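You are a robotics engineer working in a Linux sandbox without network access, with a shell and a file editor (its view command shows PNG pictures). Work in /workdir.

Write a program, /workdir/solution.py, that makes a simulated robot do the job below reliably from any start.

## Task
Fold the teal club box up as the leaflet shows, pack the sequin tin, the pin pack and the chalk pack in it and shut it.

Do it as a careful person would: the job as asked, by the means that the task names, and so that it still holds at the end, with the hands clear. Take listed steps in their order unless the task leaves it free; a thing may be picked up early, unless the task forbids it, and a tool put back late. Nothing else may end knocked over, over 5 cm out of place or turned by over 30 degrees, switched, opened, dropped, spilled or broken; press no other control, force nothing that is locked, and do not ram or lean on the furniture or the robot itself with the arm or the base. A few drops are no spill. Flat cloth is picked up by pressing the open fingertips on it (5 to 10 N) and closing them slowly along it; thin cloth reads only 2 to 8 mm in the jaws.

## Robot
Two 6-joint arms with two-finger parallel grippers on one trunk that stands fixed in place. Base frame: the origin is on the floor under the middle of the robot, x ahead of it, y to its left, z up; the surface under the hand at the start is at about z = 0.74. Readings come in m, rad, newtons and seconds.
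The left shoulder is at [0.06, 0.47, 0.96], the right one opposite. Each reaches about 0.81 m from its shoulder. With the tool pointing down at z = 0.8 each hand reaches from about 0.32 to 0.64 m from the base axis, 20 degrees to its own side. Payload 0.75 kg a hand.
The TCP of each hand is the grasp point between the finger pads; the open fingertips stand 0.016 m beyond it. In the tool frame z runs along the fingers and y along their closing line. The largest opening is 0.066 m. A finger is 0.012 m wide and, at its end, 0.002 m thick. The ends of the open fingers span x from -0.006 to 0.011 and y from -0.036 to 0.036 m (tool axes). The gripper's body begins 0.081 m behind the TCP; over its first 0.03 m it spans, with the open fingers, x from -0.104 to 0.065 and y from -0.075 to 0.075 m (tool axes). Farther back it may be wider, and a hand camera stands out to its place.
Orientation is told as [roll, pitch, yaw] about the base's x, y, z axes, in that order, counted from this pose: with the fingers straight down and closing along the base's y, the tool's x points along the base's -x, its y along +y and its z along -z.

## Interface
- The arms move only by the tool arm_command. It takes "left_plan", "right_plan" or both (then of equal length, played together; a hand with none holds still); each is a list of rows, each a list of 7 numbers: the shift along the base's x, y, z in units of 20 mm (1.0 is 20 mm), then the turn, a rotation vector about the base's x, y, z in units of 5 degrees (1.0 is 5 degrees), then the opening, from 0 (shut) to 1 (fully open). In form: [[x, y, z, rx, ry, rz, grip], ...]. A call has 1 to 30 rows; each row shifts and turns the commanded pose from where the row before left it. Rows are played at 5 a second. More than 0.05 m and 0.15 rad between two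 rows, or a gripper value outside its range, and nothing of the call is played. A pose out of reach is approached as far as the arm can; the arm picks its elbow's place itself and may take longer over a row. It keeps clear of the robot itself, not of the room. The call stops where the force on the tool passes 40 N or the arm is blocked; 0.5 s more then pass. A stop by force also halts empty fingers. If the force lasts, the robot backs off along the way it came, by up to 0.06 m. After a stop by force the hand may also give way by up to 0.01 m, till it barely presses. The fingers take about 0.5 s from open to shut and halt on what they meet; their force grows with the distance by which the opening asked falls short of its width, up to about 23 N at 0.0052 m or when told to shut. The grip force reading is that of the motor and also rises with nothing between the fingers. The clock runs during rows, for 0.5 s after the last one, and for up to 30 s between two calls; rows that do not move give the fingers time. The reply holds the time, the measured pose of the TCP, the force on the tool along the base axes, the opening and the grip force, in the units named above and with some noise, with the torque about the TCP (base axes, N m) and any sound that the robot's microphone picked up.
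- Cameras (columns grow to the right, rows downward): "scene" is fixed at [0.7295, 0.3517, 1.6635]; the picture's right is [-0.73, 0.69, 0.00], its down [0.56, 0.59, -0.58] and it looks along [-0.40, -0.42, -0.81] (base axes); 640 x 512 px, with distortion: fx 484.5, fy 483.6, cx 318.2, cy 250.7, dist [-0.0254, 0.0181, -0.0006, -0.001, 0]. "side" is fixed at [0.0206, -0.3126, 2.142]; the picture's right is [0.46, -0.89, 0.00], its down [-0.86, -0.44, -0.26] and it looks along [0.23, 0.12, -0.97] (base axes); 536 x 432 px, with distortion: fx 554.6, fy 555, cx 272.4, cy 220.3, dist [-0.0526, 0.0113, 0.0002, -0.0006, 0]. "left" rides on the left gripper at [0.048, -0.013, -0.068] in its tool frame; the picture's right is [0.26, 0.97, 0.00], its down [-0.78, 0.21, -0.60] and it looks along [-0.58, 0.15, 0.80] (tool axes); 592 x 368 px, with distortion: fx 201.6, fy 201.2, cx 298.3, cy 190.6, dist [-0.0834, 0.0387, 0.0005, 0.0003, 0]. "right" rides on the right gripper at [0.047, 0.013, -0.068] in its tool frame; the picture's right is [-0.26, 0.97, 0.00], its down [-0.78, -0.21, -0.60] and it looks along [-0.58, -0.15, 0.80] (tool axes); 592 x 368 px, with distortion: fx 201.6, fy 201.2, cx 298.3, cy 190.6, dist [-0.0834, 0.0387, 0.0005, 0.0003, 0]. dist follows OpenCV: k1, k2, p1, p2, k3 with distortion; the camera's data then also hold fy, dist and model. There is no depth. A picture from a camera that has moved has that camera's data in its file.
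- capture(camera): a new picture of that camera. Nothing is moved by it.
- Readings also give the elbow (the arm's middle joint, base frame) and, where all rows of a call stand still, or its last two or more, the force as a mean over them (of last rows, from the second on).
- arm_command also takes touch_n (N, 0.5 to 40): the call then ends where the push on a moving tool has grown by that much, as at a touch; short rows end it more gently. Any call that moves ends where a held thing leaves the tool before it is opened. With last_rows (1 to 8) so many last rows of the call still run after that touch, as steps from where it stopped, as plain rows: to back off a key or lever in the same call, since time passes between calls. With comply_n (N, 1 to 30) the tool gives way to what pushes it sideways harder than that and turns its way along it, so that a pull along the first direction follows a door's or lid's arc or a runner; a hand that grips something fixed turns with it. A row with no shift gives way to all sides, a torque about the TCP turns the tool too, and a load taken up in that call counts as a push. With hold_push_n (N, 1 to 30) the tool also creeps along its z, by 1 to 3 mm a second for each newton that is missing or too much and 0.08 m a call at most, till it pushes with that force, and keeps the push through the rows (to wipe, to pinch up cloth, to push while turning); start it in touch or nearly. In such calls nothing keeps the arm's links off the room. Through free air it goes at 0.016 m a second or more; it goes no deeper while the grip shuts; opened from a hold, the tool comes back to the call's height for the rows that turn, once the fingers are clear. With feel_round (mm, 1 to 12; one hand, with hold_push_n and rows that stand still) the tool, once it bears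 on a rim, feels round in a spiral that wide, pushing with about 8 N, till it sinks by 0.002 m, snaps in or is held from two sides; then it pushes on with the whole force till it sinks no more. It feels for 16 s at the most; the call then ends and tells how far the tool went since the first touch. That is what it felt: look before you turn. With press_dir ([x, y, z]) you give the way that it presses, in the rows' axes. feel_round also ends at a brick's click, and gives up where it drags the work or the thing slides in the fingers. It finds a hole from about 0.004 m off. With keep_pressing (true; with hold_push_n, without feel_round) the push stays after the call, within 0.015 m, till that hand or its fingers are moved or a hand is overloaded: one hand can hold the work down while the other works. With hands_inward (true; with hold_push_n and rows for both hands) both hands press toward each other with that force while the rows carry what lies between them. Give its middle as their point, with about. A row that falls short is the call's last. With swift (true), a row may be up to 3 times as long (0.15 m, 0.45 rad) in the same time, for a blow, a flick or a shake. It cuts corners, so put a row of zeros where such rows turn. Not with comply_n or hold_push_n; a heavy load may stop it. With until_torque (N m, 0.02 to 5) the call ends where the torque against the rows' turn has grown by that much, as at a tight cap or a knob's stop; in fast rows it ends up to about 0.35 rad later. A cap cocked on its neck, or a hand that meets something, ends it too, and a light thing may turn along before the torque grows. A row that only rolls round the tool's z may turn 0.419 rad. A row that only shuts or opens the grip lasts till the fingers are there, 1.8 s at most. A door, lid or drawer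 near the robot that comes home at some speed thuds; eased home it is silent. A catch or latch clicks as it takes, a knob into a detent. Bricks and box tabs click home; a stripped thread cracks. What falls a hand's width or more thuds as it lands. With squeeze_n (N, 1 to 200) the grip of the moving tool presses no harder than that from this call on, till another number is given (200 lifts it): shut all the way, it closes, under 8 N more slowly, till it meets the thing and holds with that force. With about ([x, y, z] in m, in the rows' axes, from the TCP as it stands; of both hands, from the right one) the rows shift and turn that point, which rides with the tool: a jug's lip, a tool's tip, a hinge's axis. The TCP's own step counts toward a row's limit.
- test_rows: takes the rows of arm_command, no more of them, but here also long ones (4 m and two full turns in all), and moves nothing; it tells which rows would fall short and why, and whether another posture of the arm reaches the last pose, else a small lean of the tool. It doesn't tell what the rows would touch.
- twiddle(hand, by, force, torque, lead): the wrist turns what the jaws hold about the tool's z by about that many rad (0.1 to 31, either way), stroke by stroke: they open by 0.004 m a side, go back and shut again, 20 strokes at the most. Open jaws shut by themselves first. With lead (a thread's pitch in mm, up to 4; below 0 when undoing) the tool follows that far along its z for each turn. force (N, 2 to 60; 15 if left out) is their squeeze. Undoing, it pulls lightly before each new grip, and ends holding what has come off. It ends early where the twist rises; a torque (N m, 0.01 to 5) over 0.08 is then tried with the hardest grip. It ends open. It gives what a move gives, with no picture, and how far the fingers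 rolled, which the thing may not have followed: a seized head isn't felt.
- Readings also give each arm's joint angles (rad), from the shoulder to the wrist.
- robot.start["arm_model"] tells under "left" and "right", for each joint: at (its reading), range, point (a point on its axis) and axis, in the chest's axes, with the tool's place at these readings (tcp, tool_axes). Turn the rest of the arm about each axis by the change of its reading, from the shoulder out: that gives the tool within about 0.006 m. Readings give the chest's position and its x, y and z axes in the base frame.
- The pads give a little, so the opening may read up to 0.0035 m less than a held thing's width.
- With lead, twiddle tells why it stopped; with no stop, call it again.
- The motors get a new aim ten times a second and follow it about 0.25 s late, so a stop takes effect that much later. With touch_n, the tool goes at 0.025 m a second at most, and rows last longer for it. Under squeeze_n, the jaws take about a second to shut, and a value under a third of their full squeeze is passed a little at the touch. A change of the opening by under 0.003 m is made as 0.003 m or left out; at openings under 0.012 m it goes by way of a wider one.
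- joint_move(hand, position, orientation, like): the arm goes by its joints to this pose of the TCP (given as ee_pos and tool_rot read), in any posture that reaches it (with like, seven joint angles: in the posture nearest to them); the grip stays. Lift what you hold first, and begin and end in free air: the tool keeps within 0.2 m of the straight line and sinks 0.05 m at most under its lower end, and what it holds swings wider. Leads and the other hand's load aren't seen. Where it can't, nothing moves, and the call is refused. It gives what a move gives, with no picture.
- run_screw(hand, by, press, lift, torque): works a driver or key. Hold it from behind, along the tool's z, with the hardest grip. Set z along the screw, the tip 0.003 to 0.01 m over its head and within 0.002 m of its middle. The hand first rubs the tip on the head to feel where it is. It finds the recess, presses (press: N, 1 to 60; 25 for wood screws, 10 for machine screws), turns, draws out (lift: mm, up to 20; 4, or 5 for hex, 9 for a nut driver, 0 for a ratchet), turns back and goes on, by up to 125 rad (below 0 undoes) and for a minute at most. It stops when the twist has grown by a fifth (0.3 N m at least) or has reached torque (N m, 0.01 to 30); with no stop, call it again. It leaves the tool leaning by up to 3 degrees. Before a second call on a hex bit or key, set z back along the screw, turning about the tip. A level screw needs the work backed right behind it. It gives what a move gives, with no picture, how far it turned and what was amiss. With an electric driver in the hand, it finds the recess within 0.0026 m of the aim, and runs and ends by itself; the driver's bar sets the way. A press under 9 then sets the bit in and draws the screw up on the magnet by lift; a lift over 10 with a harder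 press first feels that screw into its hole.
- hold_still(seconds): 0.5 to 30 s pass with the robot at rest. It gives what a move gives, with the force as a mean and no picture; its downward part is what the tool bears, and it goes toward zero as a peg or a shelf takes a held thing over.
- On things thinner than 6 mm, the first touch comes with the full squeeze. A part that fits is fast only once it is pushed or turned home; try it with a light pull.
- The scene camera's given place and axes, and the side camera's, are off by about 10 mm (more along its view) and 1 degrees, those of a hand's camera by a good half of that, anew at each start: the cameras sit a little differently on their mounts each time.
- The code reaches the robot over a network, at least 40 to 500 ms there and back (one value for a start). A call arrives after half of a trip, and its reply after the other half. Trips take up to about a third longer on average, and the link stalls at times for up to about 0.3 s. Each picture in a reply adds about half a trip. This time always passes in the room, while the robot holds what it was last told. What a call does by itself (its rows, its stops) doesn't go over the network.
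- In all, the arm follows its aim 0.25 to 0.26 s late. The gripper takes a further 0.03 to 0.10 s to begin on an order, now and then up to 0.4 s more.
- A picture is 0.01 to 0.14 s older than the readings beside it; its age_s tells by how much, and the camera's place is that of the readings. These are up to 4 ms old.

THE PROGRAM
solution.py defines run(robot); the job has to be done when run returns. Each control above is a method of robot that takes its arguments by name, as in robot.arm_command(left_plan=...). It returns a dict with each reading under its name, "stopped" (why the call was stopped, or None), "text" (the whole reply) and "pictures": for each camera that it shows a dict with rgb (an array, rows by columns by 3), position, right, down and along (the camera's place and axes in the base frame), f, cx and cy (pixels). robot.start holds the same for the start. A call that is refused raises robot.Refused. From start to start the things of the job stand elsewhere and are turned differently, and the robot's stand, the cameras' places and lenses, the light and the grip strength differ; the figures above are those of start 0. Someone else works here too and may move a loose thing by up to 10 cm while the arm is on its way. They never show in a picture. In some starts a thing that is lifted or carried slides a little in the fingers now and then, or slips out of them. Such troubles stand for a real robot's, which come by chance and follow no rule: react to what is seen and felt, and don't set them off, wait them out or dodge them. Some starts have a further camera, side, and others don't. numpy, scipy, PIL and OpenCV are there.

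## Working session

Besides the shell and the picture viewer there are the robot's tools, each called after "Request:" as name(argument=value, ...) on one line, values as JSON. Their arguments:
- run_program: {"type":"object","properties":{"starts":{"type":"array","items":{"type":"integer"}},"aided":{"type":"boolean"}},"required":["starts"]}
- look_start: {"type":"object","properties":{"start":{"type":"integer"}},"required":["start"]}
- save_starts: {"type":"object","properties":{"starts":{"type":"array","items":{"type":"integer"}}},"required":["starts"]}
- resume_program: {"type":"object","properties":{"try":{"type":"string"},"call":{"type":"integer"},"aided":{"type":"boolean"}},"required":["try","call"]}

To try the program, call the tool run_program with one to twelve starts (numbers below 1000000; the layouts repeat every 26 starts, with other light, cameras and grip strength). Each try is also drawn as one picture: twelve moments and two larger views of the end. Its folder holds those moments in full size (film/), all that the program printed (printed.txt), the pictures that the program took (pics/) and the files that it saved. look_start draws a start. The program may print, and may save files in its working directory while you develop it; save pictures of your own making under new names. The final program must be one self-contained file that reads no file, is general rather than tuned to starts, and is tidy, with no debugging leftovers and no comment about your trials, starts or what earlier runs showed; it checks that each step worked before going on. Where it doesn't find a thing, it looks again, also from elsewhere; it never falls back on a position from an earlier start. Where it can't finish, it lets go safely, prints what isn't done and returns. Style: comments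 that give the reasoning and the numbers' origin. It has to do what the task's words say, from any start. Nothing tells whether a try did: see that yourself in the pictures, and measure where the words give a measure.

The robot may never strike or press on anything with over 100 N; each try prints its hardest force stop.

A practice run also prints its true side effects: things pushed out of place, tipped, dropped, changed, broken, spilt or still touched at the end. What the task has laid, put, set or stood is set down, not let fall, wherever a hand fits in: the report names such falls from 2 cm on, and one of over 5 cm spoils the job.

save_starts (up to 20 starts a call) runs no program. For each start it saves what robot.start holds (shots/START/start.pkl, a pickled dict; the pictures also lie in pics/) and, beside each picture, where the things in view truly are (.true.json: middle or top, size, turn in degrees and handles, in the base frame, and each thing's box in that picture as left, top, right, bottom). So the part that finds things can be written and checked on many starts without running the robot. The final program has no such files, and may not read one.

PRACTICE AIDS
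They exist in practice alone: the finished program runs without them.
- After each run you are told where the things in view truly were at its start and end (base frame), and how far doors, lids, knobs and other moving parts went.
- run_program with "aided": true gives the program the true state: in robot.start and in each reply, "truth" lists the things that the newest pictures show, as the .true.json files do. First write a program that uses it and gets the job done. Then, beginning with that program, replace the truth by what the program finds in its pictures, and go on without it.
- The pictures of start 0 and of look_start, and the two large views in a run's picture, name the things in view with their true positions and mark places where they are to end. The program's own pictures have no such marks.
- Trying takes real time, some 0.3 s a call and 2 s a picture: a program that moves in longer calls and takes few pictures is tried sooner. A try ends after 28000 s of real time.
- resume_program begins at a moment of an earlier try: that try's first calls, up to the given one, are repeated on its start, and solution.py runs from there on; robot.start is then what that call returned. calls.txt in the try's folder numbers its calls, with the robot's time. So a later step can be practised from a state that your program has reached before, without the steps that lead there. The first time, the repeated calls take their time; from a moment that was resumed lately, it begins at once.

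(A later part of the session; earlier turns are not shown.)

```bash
            gaps.append(self.clearance(arm, path).min())
            if gaps[-1] >= wanted:
                return path
        log('tight route', arm.name, max(gaps) * 1e3, wanted * 1e3)
        if max(gaps) < min(.004, wanted):
            raise Trouble(f'the {arm.name} arm has no free way')
        return paths[np.argmax(gaps)]

    def go(self, arm, goal, opening):
        """Takes an arm through free air to a posture."""
        arm.trim = np.zeros(6)
        for _ in range(3):
            if self.play({arm: self.route(arm, goal, opening)}):
                return arm.learn_aim()
        raise Trouble(f'the {arm.name} arm was stopped on its way')

    def park(self, *arms):
        for arm in arms or self.arms.values():
            self.let_go(arm)
            if np.abs(arm.goal.q[-1] - self.home(arm)).max() > .01:
                self.go(arm, self.home(arm), arm.goal.opening[-1])

    def approach(self, grip):
        """Brings the hand to the start of its first way; the other hand makes room if it has to."""
        first, other = grip.path(grip.ways[0])[:1], self.other(grip.arm)
        if other not in self.holds and arm_gap(other.balls(other.q, other.opening), grip.swept) < .05:
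            self.park(other)
        self.go(grip.arm, first.q[0], first.opening[0])

    def follow(self, grip, way, shift=ZERO):
        """Follows a way and returns how far from its end the fingertip is left. A hand that presses down pushes back."""
        paths = {grip.arm: grip.path(way, shift)[1:]}
        for arm, hold in self.holds.items():
            if hold and arm is not grip.arm:
                forces = -UP * HOLD - np.array(way.forces[1:]) * vec(.5, .5, 0)
                paths[arm] = Path(np.repeat(arm.goal.q, len(forces), 0), 0., arm.torques(arm.goal.q, forces))
        if not self.play(paths):
            raise Trouble(f'the {grip.arm.name} hand was stopped')
        return grip.tip() - way.points[-1] - shift

    def holding_grips(self, spots, arms, meanwhile):
        """All grips with which a hand can press on one of the spots (panel, x, y) of the box that lie flat."""
        found = []
        for arm, spot in product(arms, spots):
            point = self.box.at(*spot) + UP * CARD / 2
            if point[2] < TABLE + .008:
                point[2] = TABLE + CARD
                way = Way(self.box, point + UP * .07).to(point + UP * .004, step=.015).to(point).to(force=-UP * HOLD, rows=3)
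                found += rated(tip_grips(arm, point, TILTS), [way], self.obstacles(), TIPS, meanwhile)
        return found

    def let_go(self, *arms):
        for arm in arms or self.arms.values():
            grip = self.holds.pop(arm, None)
            if grip:
                self.play({arm: grip.path(Way(self.box, arm.tip()).by(UP * .002).by(UP * .066, step=.02))})

    def withdraw(self):
        """After a step has broken off, each hand that is near something opens a little and backs out along its fingers."""
        self.holds.clear()
        for arm in self.arms.values():
            arm.load, here = None, Path(arm.q, arm.opening)
            if self.clearance(arm, here)[0] < .02:
                opening = min(arm.opening + .012 * (arm.opening > .002), FULL_OPENING)
                self.jaws(arm, opening)
                place, axes = arm.pose(arm.q)
                out = place + steps(0, .07, .01)[:, None] * unit(UP * .5 - axes[:, 2])
                self.play({arm: Path(arm.solve(out, np.broadcast_to(axes, (len(out), 3, 3))), opening)})
E
cat > f_watch.py <<'E'


# ---------------------------------------------------------------- looking

SIGHT = unit(vec(-.3, 0, 1))        # in tool axes, the middle of what a hand's camera sees beyond the fingertips


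class Watcher(Hands):

    def view(self, camera):
        reply = self.robot.capture(camera=camera)
        keep(self, reply, camera)
        return View(reply['pictures'][camera], self.arms.values(), self.arms.get(camera))

    def fixed_views(self):
        return [self.view(camera) for camera in ('scene', 'side') if camera in self.robot.start['pictures']]

    def view_from(self, arm, posture):
        self.let_go(arm)
        self.go(arm, posture, 0.)
        return self.view(arm.name)

    def outlooks(self, arm, targets, distances, tilts):
        """Easy postures in free air from which the hand's camera looks at one of the targets."""
        lines = [-UP] + [leaning(level(heading), tilt) for tilt in tilts for heading in range(0, 360, 30)]
        turns = np.array([tool_axes(line, level(roll)) for line in lines for roll in range(0, 360, 30)])
        axes = turns @ tool_axes(SIGHT, vec(0, 1, 0)).T
        q = np.concatenate([arm.solve(target - turns[..., 2] * distance - axes @ arm.camera[0], axes)
                            for target in targets for distance in distances])
        q = q[(joint_room(q) > .25) & (np.abs(q[:, 3]) < 1.2) & (np.abs(q[:, 5]) < 2.2)]
        return q[self.clearance(arm, Path(q, 0.)) > .05]

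    def varied_views(self, arm, targets, count):
        """Pictures of the targets from postures that are as unlike each other as can be."""
        q, chosen, weights = self.outlooks(arm, targets, [.29], [28]), [self.home(arm)], vec(2, 2, 2, 1, 1.5, .6)
        for _ in range(min(count, len(q))):
            chosen.append(q[cdist(q * weights, chosen * weights).min(1).argmax()])
        return [self.view_from(arm, posture) for posture in sorted(chosen[1:], key=lambda posture: posture[5])]

    def best_view(self, arm, points, unlike=()):
        """A picture that shows the most of the points, and large, from the hand's own side and away from other views."""
        middle = (points.min(0) + points.max(0)) / 2
        q = self.outlooks(arm, [middle], (.24, .30, .36), (20, 35, 50))
        if not len(q):
            return self.view_from(arm, self.home(arm))
        place, axes = arm.pose(q)
        place, axes = place + axes @ arm.camera[0], axes @ arm.camera[1]
        x, y, z = np.moveaxis((points - place[:, None]) @ axes, -1, 0)
        # The picture reaches 1.45 to the sides and 0.92 upward (tangents); the fingers fill the middle of its lower half.
        shown = (np.abs(x) < 1.35 * z) & (y > -.85 * z) & (y < np.where(np.abs(x) > .7 * z, .5, -.14) * z)
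        merit = shown.mean(1) ** 2 / np.sqrt(norm(place - middle, axis=1)) - .03 * norm(q - arm.q, axis=1)
        merit -= 8 * np.maximum((place - middle)[:, 1] * arm.mirror[1] + .11, 0)
        for view in unlike:
            merit -= 8 * np.maximum(.16 - norm(place - view.place, axis=1), 0)
        return self.view_from(arm, q[merit.argmax()])

    def box_views(self, arms=None):
        self.let_go(*arms or ())
        points, views = np.concatenate([self.box.corners(name) for name in PANELS]), []
        for arm in arms or self.arms.values():
            views.append(self.best_view(arm, points, views))
        return views

    def survey(self):
        """Finds the flat blank, roughly with the fixed cameras, and then calibrates both arms on it."""
        for _ in range(3):
            self.park()
            blank = locate(self.fixed_views(), Box({'x': .42, 'y': -.05, 'yaw': 0}), range(-180, 180, 5))
            log('rough', blank.pose * [1e3, 1e3, 1])
            views = []
            for arm in self.arms.values():
                views += self.varied_views(arm, [blank.at('base', 0, y) for y in (-70, 60, 190)], 8)
                self.park(arm)
            self.box = calibrate(views, blank)
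            if self.box:
                return
        raise Trouble('the flat box was not found')
E
cat > g_move.py <<'E'


# ---------------------------------------------------------------- moving the box

# Both hands reach well only into a small patch between them, so the box is moved for each stage of the work. These are
# its poses (x, y, yaw) with the lid to the robot's left; with the lid to its right they are mirrored.
STAGES = {'sides': (.408, -.06, -12), 'front': (.40, -.065, 1), 'lid': (.418, -.135, 6), 'shut': (.41, -.04, 5)}


class Mover(Watcher):

    @property
    def lid_left(self):
        return self.box.axes[1, 1] > 0

    @property
    def lid_hand(self):
        return self.arms['left' if self.lid_left else 'right']

    @property
    def front_hand(self):
        return self.other(self.lid_hand)

    def stage_pose(self, stage):
        x, y, yaw = STAGES[stage]
        return vec(x, y, yaw) if self.lid_left else vec(x, -y, 180 - yaw)

    def until(self, done, step, expected, failure, tries=4):
        """Does a step and looks, again if need be, till it is done. The step should leave the expected crease angles."""
        self.setbacks = 0
        for _ in range(tries):
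            if done():
                return
            try:
                step()
            except Trouble as trouble:
                log('SETBACK', trouble)
                self.setbacks += 1
                self.withdraw()
            self.look(expected)
        if not done():
            raise Trouble(failure)

    def bring(self, pose, slack=1):
        """Moves the box to within 10 mm and 3.5 degrees of a pose, or so many times that."""
        for _ in range(7):
            change = self.box.change_to(pose)
            if norm(change[:2]) < .01 * slack and abs(change[2]) < 3.5 * slack:
                return
            walls = [wall for wall in ('right side', 'left side') if self.box.state[wall] > 60]
            for share in 1, .5, .25:
                boxes = self.underway(self.box.pose + change * share)
                grips = self.wall_pinch(boxes, walls) if walls else self.pressing_pair(boxes)
                if grips:
                    break
            else:
                raise Trouble('the hands cannot reach the box to move it')
            self.move_box(grips)
            self.box, slack = boxes[-1], slack * 1.15
            self.look()

    def underway(self, pose):
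        """The box at every 8 mm or 2.5 degrees of its way to a pose."""
        change = self.box.change_to(pose)
        return [self.box.changed(dict(zip(POSE, self.box.pose + change * share)))
                for share in steps(0, 1, 1 / max(norm(change[:2]) / .008, abs(change[2]) / 2.5, 4))]

    def wall_pinch(self, boxes, walls):
        """The best grip with which one hand takes a side wall between its jaws and moves the box by it."""
        grips = []
        for wall, y in product(walls, (-35, 0, 35)):
            points = [box.at(wall, PANELS[wall][2][0] * 110, y) for box in boxes]
            down = Way(self.box, points[0] + UP * .07, .03).to(points[0])
            along = down.onward().to(opening=0., rows=4)
            for box, point in zip(boxes[1:], points[1:]):
                along.to(point, box=box, turn=turn_between(self.box.axes, box.axes))
            up = along.onward().to(rows=2).to(opening=.03, rows=3).by(UP * .07, step=.02)
            for arm in self.arms.values():
                grips += rated(wall_grips(arm, self.box.axes[:, 0], range(-40, 41, 10)), [down, along, up], self.obstacles())
        return sorted(grips, key=lambda grip: grip.merit)[-1:]

    def pressing_pair(self, boxes):
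        """The best grips with which both hands press on the flat blank and slide it: a fingertip grips the card better
        than the table does. Spots nearer than 0.34 m are shunned, where the blank may stick out over the table's edge."""
        choices = []
        for arm, rows in (self.front_hand, (-110, -50, 10)), (self.lid_hand, (160, 210, 260)):
            choices.append([])
            for x, y in product((-55, 0, 55), rows):
                points = [box.at('base', x, y, 1.5) for box in boxes]
                down = Way(self.box, points[0] + UP * .07).to(points[0] + UP * .004, step=.015)
                along = down.onward().by(-UP * .004).to(force=-UP * SLIDE, rows=3)
                for box, point, last in zip(boxes[1:], points[1:], points):
                    along.to(point, (unit(point - last) * TABLE_FRICTION - UP) * SLIDE, box=box)
                up = along.to(rows=2).onward().by(UP * .002, force=ZERO).by(UP * .06, step=.02)
                grips = tip_grips(arm, points[len(points) // 2], TILTS)
                grips = rated(grips, [down, along, up], self.obstacles(), TIPS)
                for grip in sorted(grips, key=lambda grip: grip.merit)[-3:]:
                    grip.merit -= 20 * max(.34 - np.min(points, 0)[0], 0) + abs(x) * .002
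                    choices[-1].append(grip)
        most, found = -np.inf, None
        for pair in sorted(product(*choices), key=lambda pair: -pair[0].merit - pair[1].merit):
            merit = pair[0].merit + pair[1].merit
            if merit > most and (merit := merit + crowding(arm_gap(pair[0].swept, pair[1].swept).min())) > most:
                most, found = merit, pair
        log('slide', *map(len, choices), most)
        return found

    def move_box(self, grips):
        self.let_go()
        if len(grips) == 1:
            self.park(self.other(grips[0].arm))
        for grip in grips:
            self.approach(grip)
        self.confirm(grips[-1].arm)
        for part in range(3):
            if not self.play({grip.arm: grip.path(grip.ways[part])[1:] for grip in grips}):
                raise Trouble('a hand was stopped while it moved the box')
            [say(self, 'move', grip) for grip in grips if part == 1]

    def hold(self, grip):
        if self.holds.get(grip.arm) is not grip:
            self.let_go(grip.arm)
            self.approach(grip)
            self.confirm(grip.arm)
            self.follow(grip, grip.ways[0])
            self.holds[grip.arm] = grip
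            say(self, 'hold', grip.arm)

    def pair_up(self, workers, spots, fit=lambda worker, holder: 0):
        """Picks one of the working grips, sets the other hand on one of the spots to hold the box, brings the working
        hand to its start, and returns the two grips."""
        meanwhile = workers and [box for way in workers[0].ways for box, *_ in way.samples()]
        worker, holder = best_pair(workers, self.holding_grips(spots, {self.other(grip.arm) for grip in workers}, meanwhile[::2]), fit)
        self.let_go(worker.arm)
        self.hold(holder)
        return worker, holder
E
python3 - <<'E'
s=open('g_fold.py').read()
s=s[:s.index('class Folder(')]+'''class Folder(Mover):

    def fold(self, stage, least, step, expected, failure):
        """Repeats a step, with the box at that stage's pose, till the creases stay at their least angles."""
        def brought_step():
            self.bring(self.stage_pose(stage) + self.nudge, 1 if self.setbacks or stage != self.stage else 2.5)
            self.stage = stage
            step()
        self.nudge = vec(0, 0, 0)
        self.until(lambda: all(self.box.state[crease] >= angle for crease, angle in least.items()), brought_step, expected, failure, 5)

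    def stroke(self, crease, edges, spots, top, pried=None, press=0):
        """Strokes a panel up to the top angle by one of the edges, with the other hand on one of the spots."""
        box, tilt, pried = self.box, 8, pried or crease
        out, workers, edge_of = box.changed({crease: 0}).away(crease), [], {}
        flat = box.at(*edges[0], -1.5)[2] < box.changed({pried: 0, crease: 0}).at(*edges[0], -1.5)[2] + .005
        for edge in edges:
            sweep = sweeping_way(box.changed({pried: 14}) if flat else box, crease, edge, top, tilt)
            ways = prying_ways(box, pried, edge, 40, 12) * int(flat) + [sweep, easing_way(sweep, top * .6, crease)]
            for arm in self.arms.values():
                workers += rated(pad_grips(arm, out, tilt), ways, self.obstacles())
            edge_of |= {grip: edge for grip in workers if grip.ways is ways}

        def fit(worker, holder):
            # A push that is out of line with the hold needs friction that is then missing for the lift.
            line = worker.ways[0].points[0] - holder.ways[0].points[-1]
            return -(np.cross(line, out)[2] / (line @ out) / .3) ** 2
        worker, holder = self.pair_up(workers, spots, fit)
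        sweep, ease = worker.ways[-2:]
        self.approach(worker)
        shift = self.pry(worker, prying_ways(box, pried, edge_of[worker], 40, 12, holder.ways[0].points[-1]), out) if flat else ZERO
        self.follow(worker, sweep.to(force=sweep.forces[-1] + unit(sweep.forces[-1]) * press, rows=3), shift)
        # A crease sets better for being held.
        self.take(self.robot.hold_still(seconds=4))
        say(self, 'dwell', worker, [crease])
        self.follow(worker, ease, shift)

    def pry(self, grip, ways, out):
        """Pries an edge up and returns how far from its expected place the fingertip found it."""
        down, touch, lift, off = ways
        self.follow(grip, down)
        miss = self.follow(grip, touch)
        say(self, 'touch', grip)
        if miss[2] < -.003:
            # No table here, so its edge may be what the fingertip met. For another try the card shall stick out over it.
            miss[2], self.nudge, self.stage = 0, self.nudge * .5 - vec(.016, 0, 0), None
        shift = out * (miss @ out) + UP * miss[2]
        if norm(shift) > .015 or self.follow(grip, lift, shift) @ out < -.012:
            raise Trouble('the fingertip slipped over the edge')
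        say(self, 'lift', grip)
        self.follow(grip, off, shift)
        return shift

    def fold_side(self, side):
        wall, sign = side + ' side', 1 if side == 'right' else -1
        edges = [(wall, 134.5 * sign, y) for y in (-55, -28, 0, 28, 55)]
        spots = [('base', x * sign, y) for x in (-45, -10) for y in (-50, -25, 0, 25, 50)]
        self.fold('sides', {wall: 81}, lambda: self.stroke(wall, edges, spots, 154, press=8),
                  {wall: 88, side + ' front ear': 0, side + ' back ear': 0}, f'the {wall} does not stay up')

    def square_side(self, side):
        """Pushes a side wall in till its ears stop it. Friction in the crease leaves it wherever other work has pushed
        it out to, up to some 15 degrees."""
        wall, sign, workers = side + ' side', 1 if side == 'right' else -1, []
        out = self.box.axes[:, 0] * sign
        for y in (-45, 0, 45):
            first, last = (self.box.changed({wall: angle}).at(wall, sign * 124, y, -1.5) for angle in (self.box.state[wall] - 15, 93))
            push = Way(self.box, first + UP * .05, .03).by(-UP * .05).to(last, -out * 4, step=.004).to(rows=2)
            back = push.onward().to(first, ZERO, step=.004).by(UP * .05, step=.02)
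            for arm in self.arms.values():
                workers += rated(pad_grips(arm, out, 8, range(-40, 41, 10)), [push, back], self.obstacles())
        worker, _ = self.pair_up(workers, [('base', x, y) for x in (-35, 0, 35) for y in (-30, 10, 50)])
        self.approach(worker)
        for way in worker.ways:
            self.follow(worker, way)
            say(self, 'square', worker, [wall])

    def push_ear(self, ear):
        box, workers = self.box, []
        ways = ear_ways(box, ear)
        across, along = (unit(box.changed({ear: angle}).inward(ear) * vec(1, 1, 0)) for angle in (0, 90))
        for arm in self.arms.values():
            grips = [Grip(arm, tool_axes(leaning(across, 13) + along * np.tan(rad(lean)), -(across + along * .4) * finger),
                          finger, -abs(lean - 32) * .012) for lean in (0, 10, 20, 32, 40, 46) for finger in (1, -1)]
            workers += rated(grips, ways, self.obstacles())
        spots = [('base', x, y) for x in (-35, 0, 35) for y in (-45, 0, 45)] + [('back', 0, 105), ('front', 0, -105)]
        worker, _ = self.pair_up(workers, spots, lambda _, grip: -(norm(grip.ways[0].points[-1] - ways[0].points[-1]) / .25) ** 2)
        worker.ways = ear_ways(box, ear, worker)
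        self.approach(worker)
        self.follow(worker, worker.ways[0])
        self.take(self.robot.hold_still(seconds=2))
        say(self, 'ear', worker, [ear, PANELS[ear][0]])
        self.follow(worker, worker.ways[1])

    def fold_ear(self, ear, least):
        self.fold('front', {ear: least}, lambda: self.push_ear(ear), {ear: 92}, f'the {ear} does not stay in')

    def roll_over(self):
        """Turns the inner wall down over the front ears, pinches the double wall and pushes it down, and presses on its
        top till the tabs click into their slots."""
        box, way = self.box, rolling_way(self.box, 0)
        workers = rated(pad_grips(self.front_hand, box.axes[:, 1], 0), [way], self.obstacles())
        worker, _ = self.pair_up(workers, [('base', x, y) for x in (-25, 0, 25) for y in (30, 55)])
        self.approach(worker)
        self.follow(worker, way)
        self.jaws(worker.arm, 0)
        self.jaws(worker.arm, 0)
        say(self, 'pinched %.1f' % (worker.arm.opening * 1e3), worker, ['front', 'top', 'inner'])
        self.follow(worker, Way(box, worker.tip()).to(force=-UP * 25, rows=5).to(rows=5).to(force=ZERO, rows=2))
        self.jaws(worker.arm, .024)
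        presser, strip = Grip(worker.arm, worker.axes), box.at('base', 0, -77.5, 51)
        press = Way(box, presser.tip(), .024).by(UP * .05, step=.02).to(strip + UP * .006, opening=0., rows=2).to(strip, rows=2)
        self.follow(presser, press.to(force=-UP * 18, rows=5).to(rows=2).by(UP * .002, force=ZERO, rows=2).by(UP * .04))
        say(self, 'pressed', worker, ['front', 'top', 'inner'])

    def fold_front(self):
        def lock():
            # With the sides leaning out, the ears slip inside the inner wall and jam it.
            low = [side for side in ('right', 'left') if self.box.state[side + ' side'] < 87]
            for side in low:
                self.square_side(side)
            if low:
                self.look()
            self.roll_over()
        spots = [('base', x, y) for x in (-25, 0, 25) for y in (30, 55)]
        self.fold('front', {'front': 30}, lambda: self.stroke('front', [('inner', 0, -182.5)], spots, 100, 'top'),
                  {'front': 46, 'top': 8, 'inner': 4}, 'the front wall does not stay up')
        self.fold('front', {'front': 82, 'top': 60, 'inner': 70}, lock, {'front': 89, 'top': 82, 'inner': 98},
                  'the front wall is not locked')

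    def fold_wing(self, side):
        wing, sign = side + ' wing', 1 if side == 'right' else -1
        edges = [(wing, 121 * sign, y) for y in (190, 210, 230, 250)]
        spots = [('lid', x * sign, y) for x in (-45, -10, 15) for y in (165, 190, 215, 240)]
        self.fold('lid', {wing: 80}, lambda: self.stroke(wing, edges, spots, 146), {wing: 87}, f'the {wing} does not stay up')

    def fold_flap(self):
        """The lid has no catch. The flap is creased only so far that it will press on the front wall from inside and
        hold the lid shut by friction."""
        edges = [('flap', x, 322) for x in (-40, -20, 0, 20, 40)]
        spots = [('lid', x, y) for x in (-60, -40, -20, 0, 20, 40, 60) for y in (165, 185)]
        self.fold('lid', {'flap': 48}, lambda: self.stroke('flap', edges, spots, 112), {'flap': 64}, 'the flap does not stay up')

    def lift_lid(self):
        out, workers = self.box.axes[:, 1], []
        for x in (-12, 0, 12):
            sweep = raising_way(self.box, x)
            workers += rated(pad_grips(self.lid_hand, out, 35), [sweep, easing_way(sweep, 50, 'back', out * .06)], self.obstacles())
        worker, _ = self.pair_up(workers, [('base', x, y) for x in (-45, -25, 0, 25, 45) for y in (-40, -20, 0)])
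        sweep, ease = worker.ways
        self.approach(worker)
        self.follow(worker, sweep)
        self.take(self.robot.hold_still(seconds=4))
        say(self, 'back', worker, ['back', 'lid'])
        self.follow(worker, ease)
        self.box = self.box.changed({'back': 50, 'lid': 15})

    def fold_back(self):
        self.fold('lid', {'back': 35}, self.lift_lid, {'back': 50, 'lid': 15}, 'the back wall does not stay up')
'''
open('g_fold.py','w').write(s)
E
grep -h -E "^box|dwell" ../runs/035_start23/out.txt | tail -6; grep -h "^box" ../runs/039_start23/out.txt ../runs/055_start23/out.txt ../runs/058_start23/out.txt; cat ../runs/059_start23/out.txt; grep -E "sweep|take|stop" ../runs/058_start23/out.txt
```

```text
/dev/vda        252G  2.1G   80G   3% /
box 400 -64 0.3 | right side 76 right front ear -16 right back ear 78 left side 78 left front ear -21 left back ear 81
box 400 -65 0.7 | right side 75 right front ear 77 right back ear 78 left side 78 left front ear -21 left back ear 81
box 400 -65 0.7 | right side 75 right front ear 77 right back ear 78 left side 79 left front ear 81 left back ear 81
dwell 313s r tip 0.2 -56.8 83.0 | miss 1.2 -3.0 -0.3 | F -1 -4 0 | 93.5 20.6 9.9
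box 401 -65 0.7 | front 52 top 9 right side 75 right front ear 77 right back ear 77 left side 79 left front ear 81 left back ear 81
box 401 -65 0.9 | front 51 top 9 right side 86 right front ear 84 right back ear 77 left side 88 left front ear 86 left back ear 80
box 401 -65 0.7 | front 90 top 82 inner 98 right side 90 right front ear 90 right back ear 77 left side 90 left front ear 90 left back ear 80
box 418 -134 6.1 | front 90 top 82 inner 97 flap 69 right side 89 right front ear 90 right back ear 93 left side 89 left front ear 90 left back ear 98
box 418 -134 6.3 | front 90 top 82 inner 97 flap 69 right side 89 right front ear 90 right back ear 93 right wing 90 left side 89 left front ear 90 left back ear 98
box 418 -133 5.9 | front 90 top 82 inner 97 flap 69 right side 89 right front ear 90 right back ear 93 right wing 90 left side 89 left front ear 90 left back ear 98 left wing 86
box 419 -132 6.1 | front 90 top 82 inner 97 flap 69 right side 89 right front ear 90 right back ear 93 right wing 90 left side 89 left front ear 90 left back ear 98 left wing 86
box 419 -133 6.1 | front 90 top 82 inner 97 flap 41 right side 89 right front ear 90 right back ear 93 right wing 90 left side 89 left front ear 90 left back ear 98 left wing 86
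box 412 -43 4.4 | front 90 top 82 inner 97 flap 41 right side 89 right front ear 90 right back ear 93 right wing 90 left side 90 left front ear 90 left back ear 98 left wing 86
box 412 -43 4.5 | front 90 top 82 inner 97 flap 32 right side 89 right front ear 90 right back ear 93 right wing 90 left side 90 left front ear 90 left back ear 98 left wing 86
box 419 -133 6.0 | front 90 top 82 inner 97 back 32 lid 20 flap 69 right side 89 right front ear 90 right back ear 93 right wing 90 left side 89 left front ear 90 left back ear 98 left wing 86
box 409 -41 5.0 | front 90 top 82 inner 97 back 33 lid 20 flap 55 right side 89 right front ear 90 right back ear 93 right wing 90 left side 89 left front ear 90 left back ear 98 left wing 86
box 409 -41 5.0 | front 90 top 82 inner 97 back 33 lid 5 flap 55 right side 89 right front ear 90 right back ear 93 right wing 90 left side 89 left front ear 90 left back ear 98 left wing 86
box 409 -43 4.9 | front 90 top 82 inner 97 back 91 lid 66 flap 56 right side 89 right front ear 90 right back ear 93 right wing 90 left side 89 left front ear 90 left back ear 98 left wing 87
box 412 -62 5.1 | front 89 top 86 inner 93 back 86 lid 84 flap 92 right side 89 right front ear 90 right back ear 89 right wing 90 left side 89 left front ear 90 left back ear 89 left wing 88
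box 412 -62 5.1 | front 89 top 86 inner 93 back 86 lid 84 flap 92 right side 89 right front ear 90 right back ear 89 right wing 90 left side 89 left front ear 90 left back ear 89 left wing 88
push 751s r tip -0.5 -62.0 72.9 | miss -1.2 -1.6 -0.7 | F -1 -3 0 | 89.8 70.7 110.0 89.7 87.4 92.9 98.0 | box 409.0 -43.0 4.2 0.0
down 754s r tip -0.2 -65.3 52.7 | miss -1.0 0.4 0.8 | F 1 -1 -0 | 90.1 78.1 108.4 89.7 87.4 92.9 98.0
turn 757s r tip -2.0 -17.8 68.1 | miss -2.3 -2.6 -4.2 | F -2 -2 1 | 89.2 80.9 94.9 89.7 87.4 92.9 98.0 | box 409.0 -45.0 4.2 0.0
home 761s r tip -1.0 -18.4 46.0 | miss -2.4 -3.1 -4.9 | F -1 1 14 | 88.3 94.2 85.6 89.7 87.4 93.2 94.4
off 766s r tip 0.8 -15.4 134.8 | miss -0.6 -0.7 0.9 | F -1 1 -2 | 88.2 94.2 85.6 89.7 87.8 93.1 94.3
box 408 -46 4.1 | front 90 top 82 inner 97 back 88 lid 94 flap 86 right side 90 right front ear 90 right back ear 93 right wing 90 left side 90 left front ear 90 left back ear 94 left wing 88
box 408 -46 4.1 | front 90 top 82 inner 97 back 88 lid 94 flap 86 right side 90 right front ear 90 right back ear 93 right wing 90 left side 90 left front ear 90 left back ear 94 left wing 88
stop 705s r tip -0.3 -90.5 32.6 | miss -0.3 -0.8 -0.9 | F -2 -1 2 | 
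sweep 45 10 713s l tip -0.3 187.7 136.5 | miss -0.3 -1.1 3.0 | F 0 0 -1 | 32.6 7.2 55.2 89.7 86.5 92.8 98.1
sweep 71 19 717s l tip -2.0 103.1 144.9 | miss -2.1 0.3 -0.6 | F -1 3 1 | 77.8 11.0 55.3 89.7 86.5 92.8 98.1 | box 409.0 -43.4 5.0 0.0
sweep 91 36 720s l tip -1.5 45.5 105.2 | miss -1.6 0.3 -1.3 | F -1 2 3 | 90.7 34.0 55.4 89.7 86.5 92.8 98.1
sweep 91 65 724s l tip -2.6 26.1 74.6 | miss -2.8 0.4 -4.5 | F -1 2 3 | 90.6 66.2 55.5 89.7 87.4 92.8 98.0
take 735s r tip 0.3 -88.2 87.0 | miss 0.2 1.5 1.9 | F 2 1 0 | 90.6 69.3 55.5 89.7 87.4 93.0 98.0
stop 747s l tip 0.4 92.3 41.8 | miss 0.2 1.7 -1.8 | F -2 1 2 | 90.6 69.3 55.5 89.7 87.4 93.0 98.0 | box 409.0 -45.0 5.0 0.0
=== mark taken call 232 747s
```

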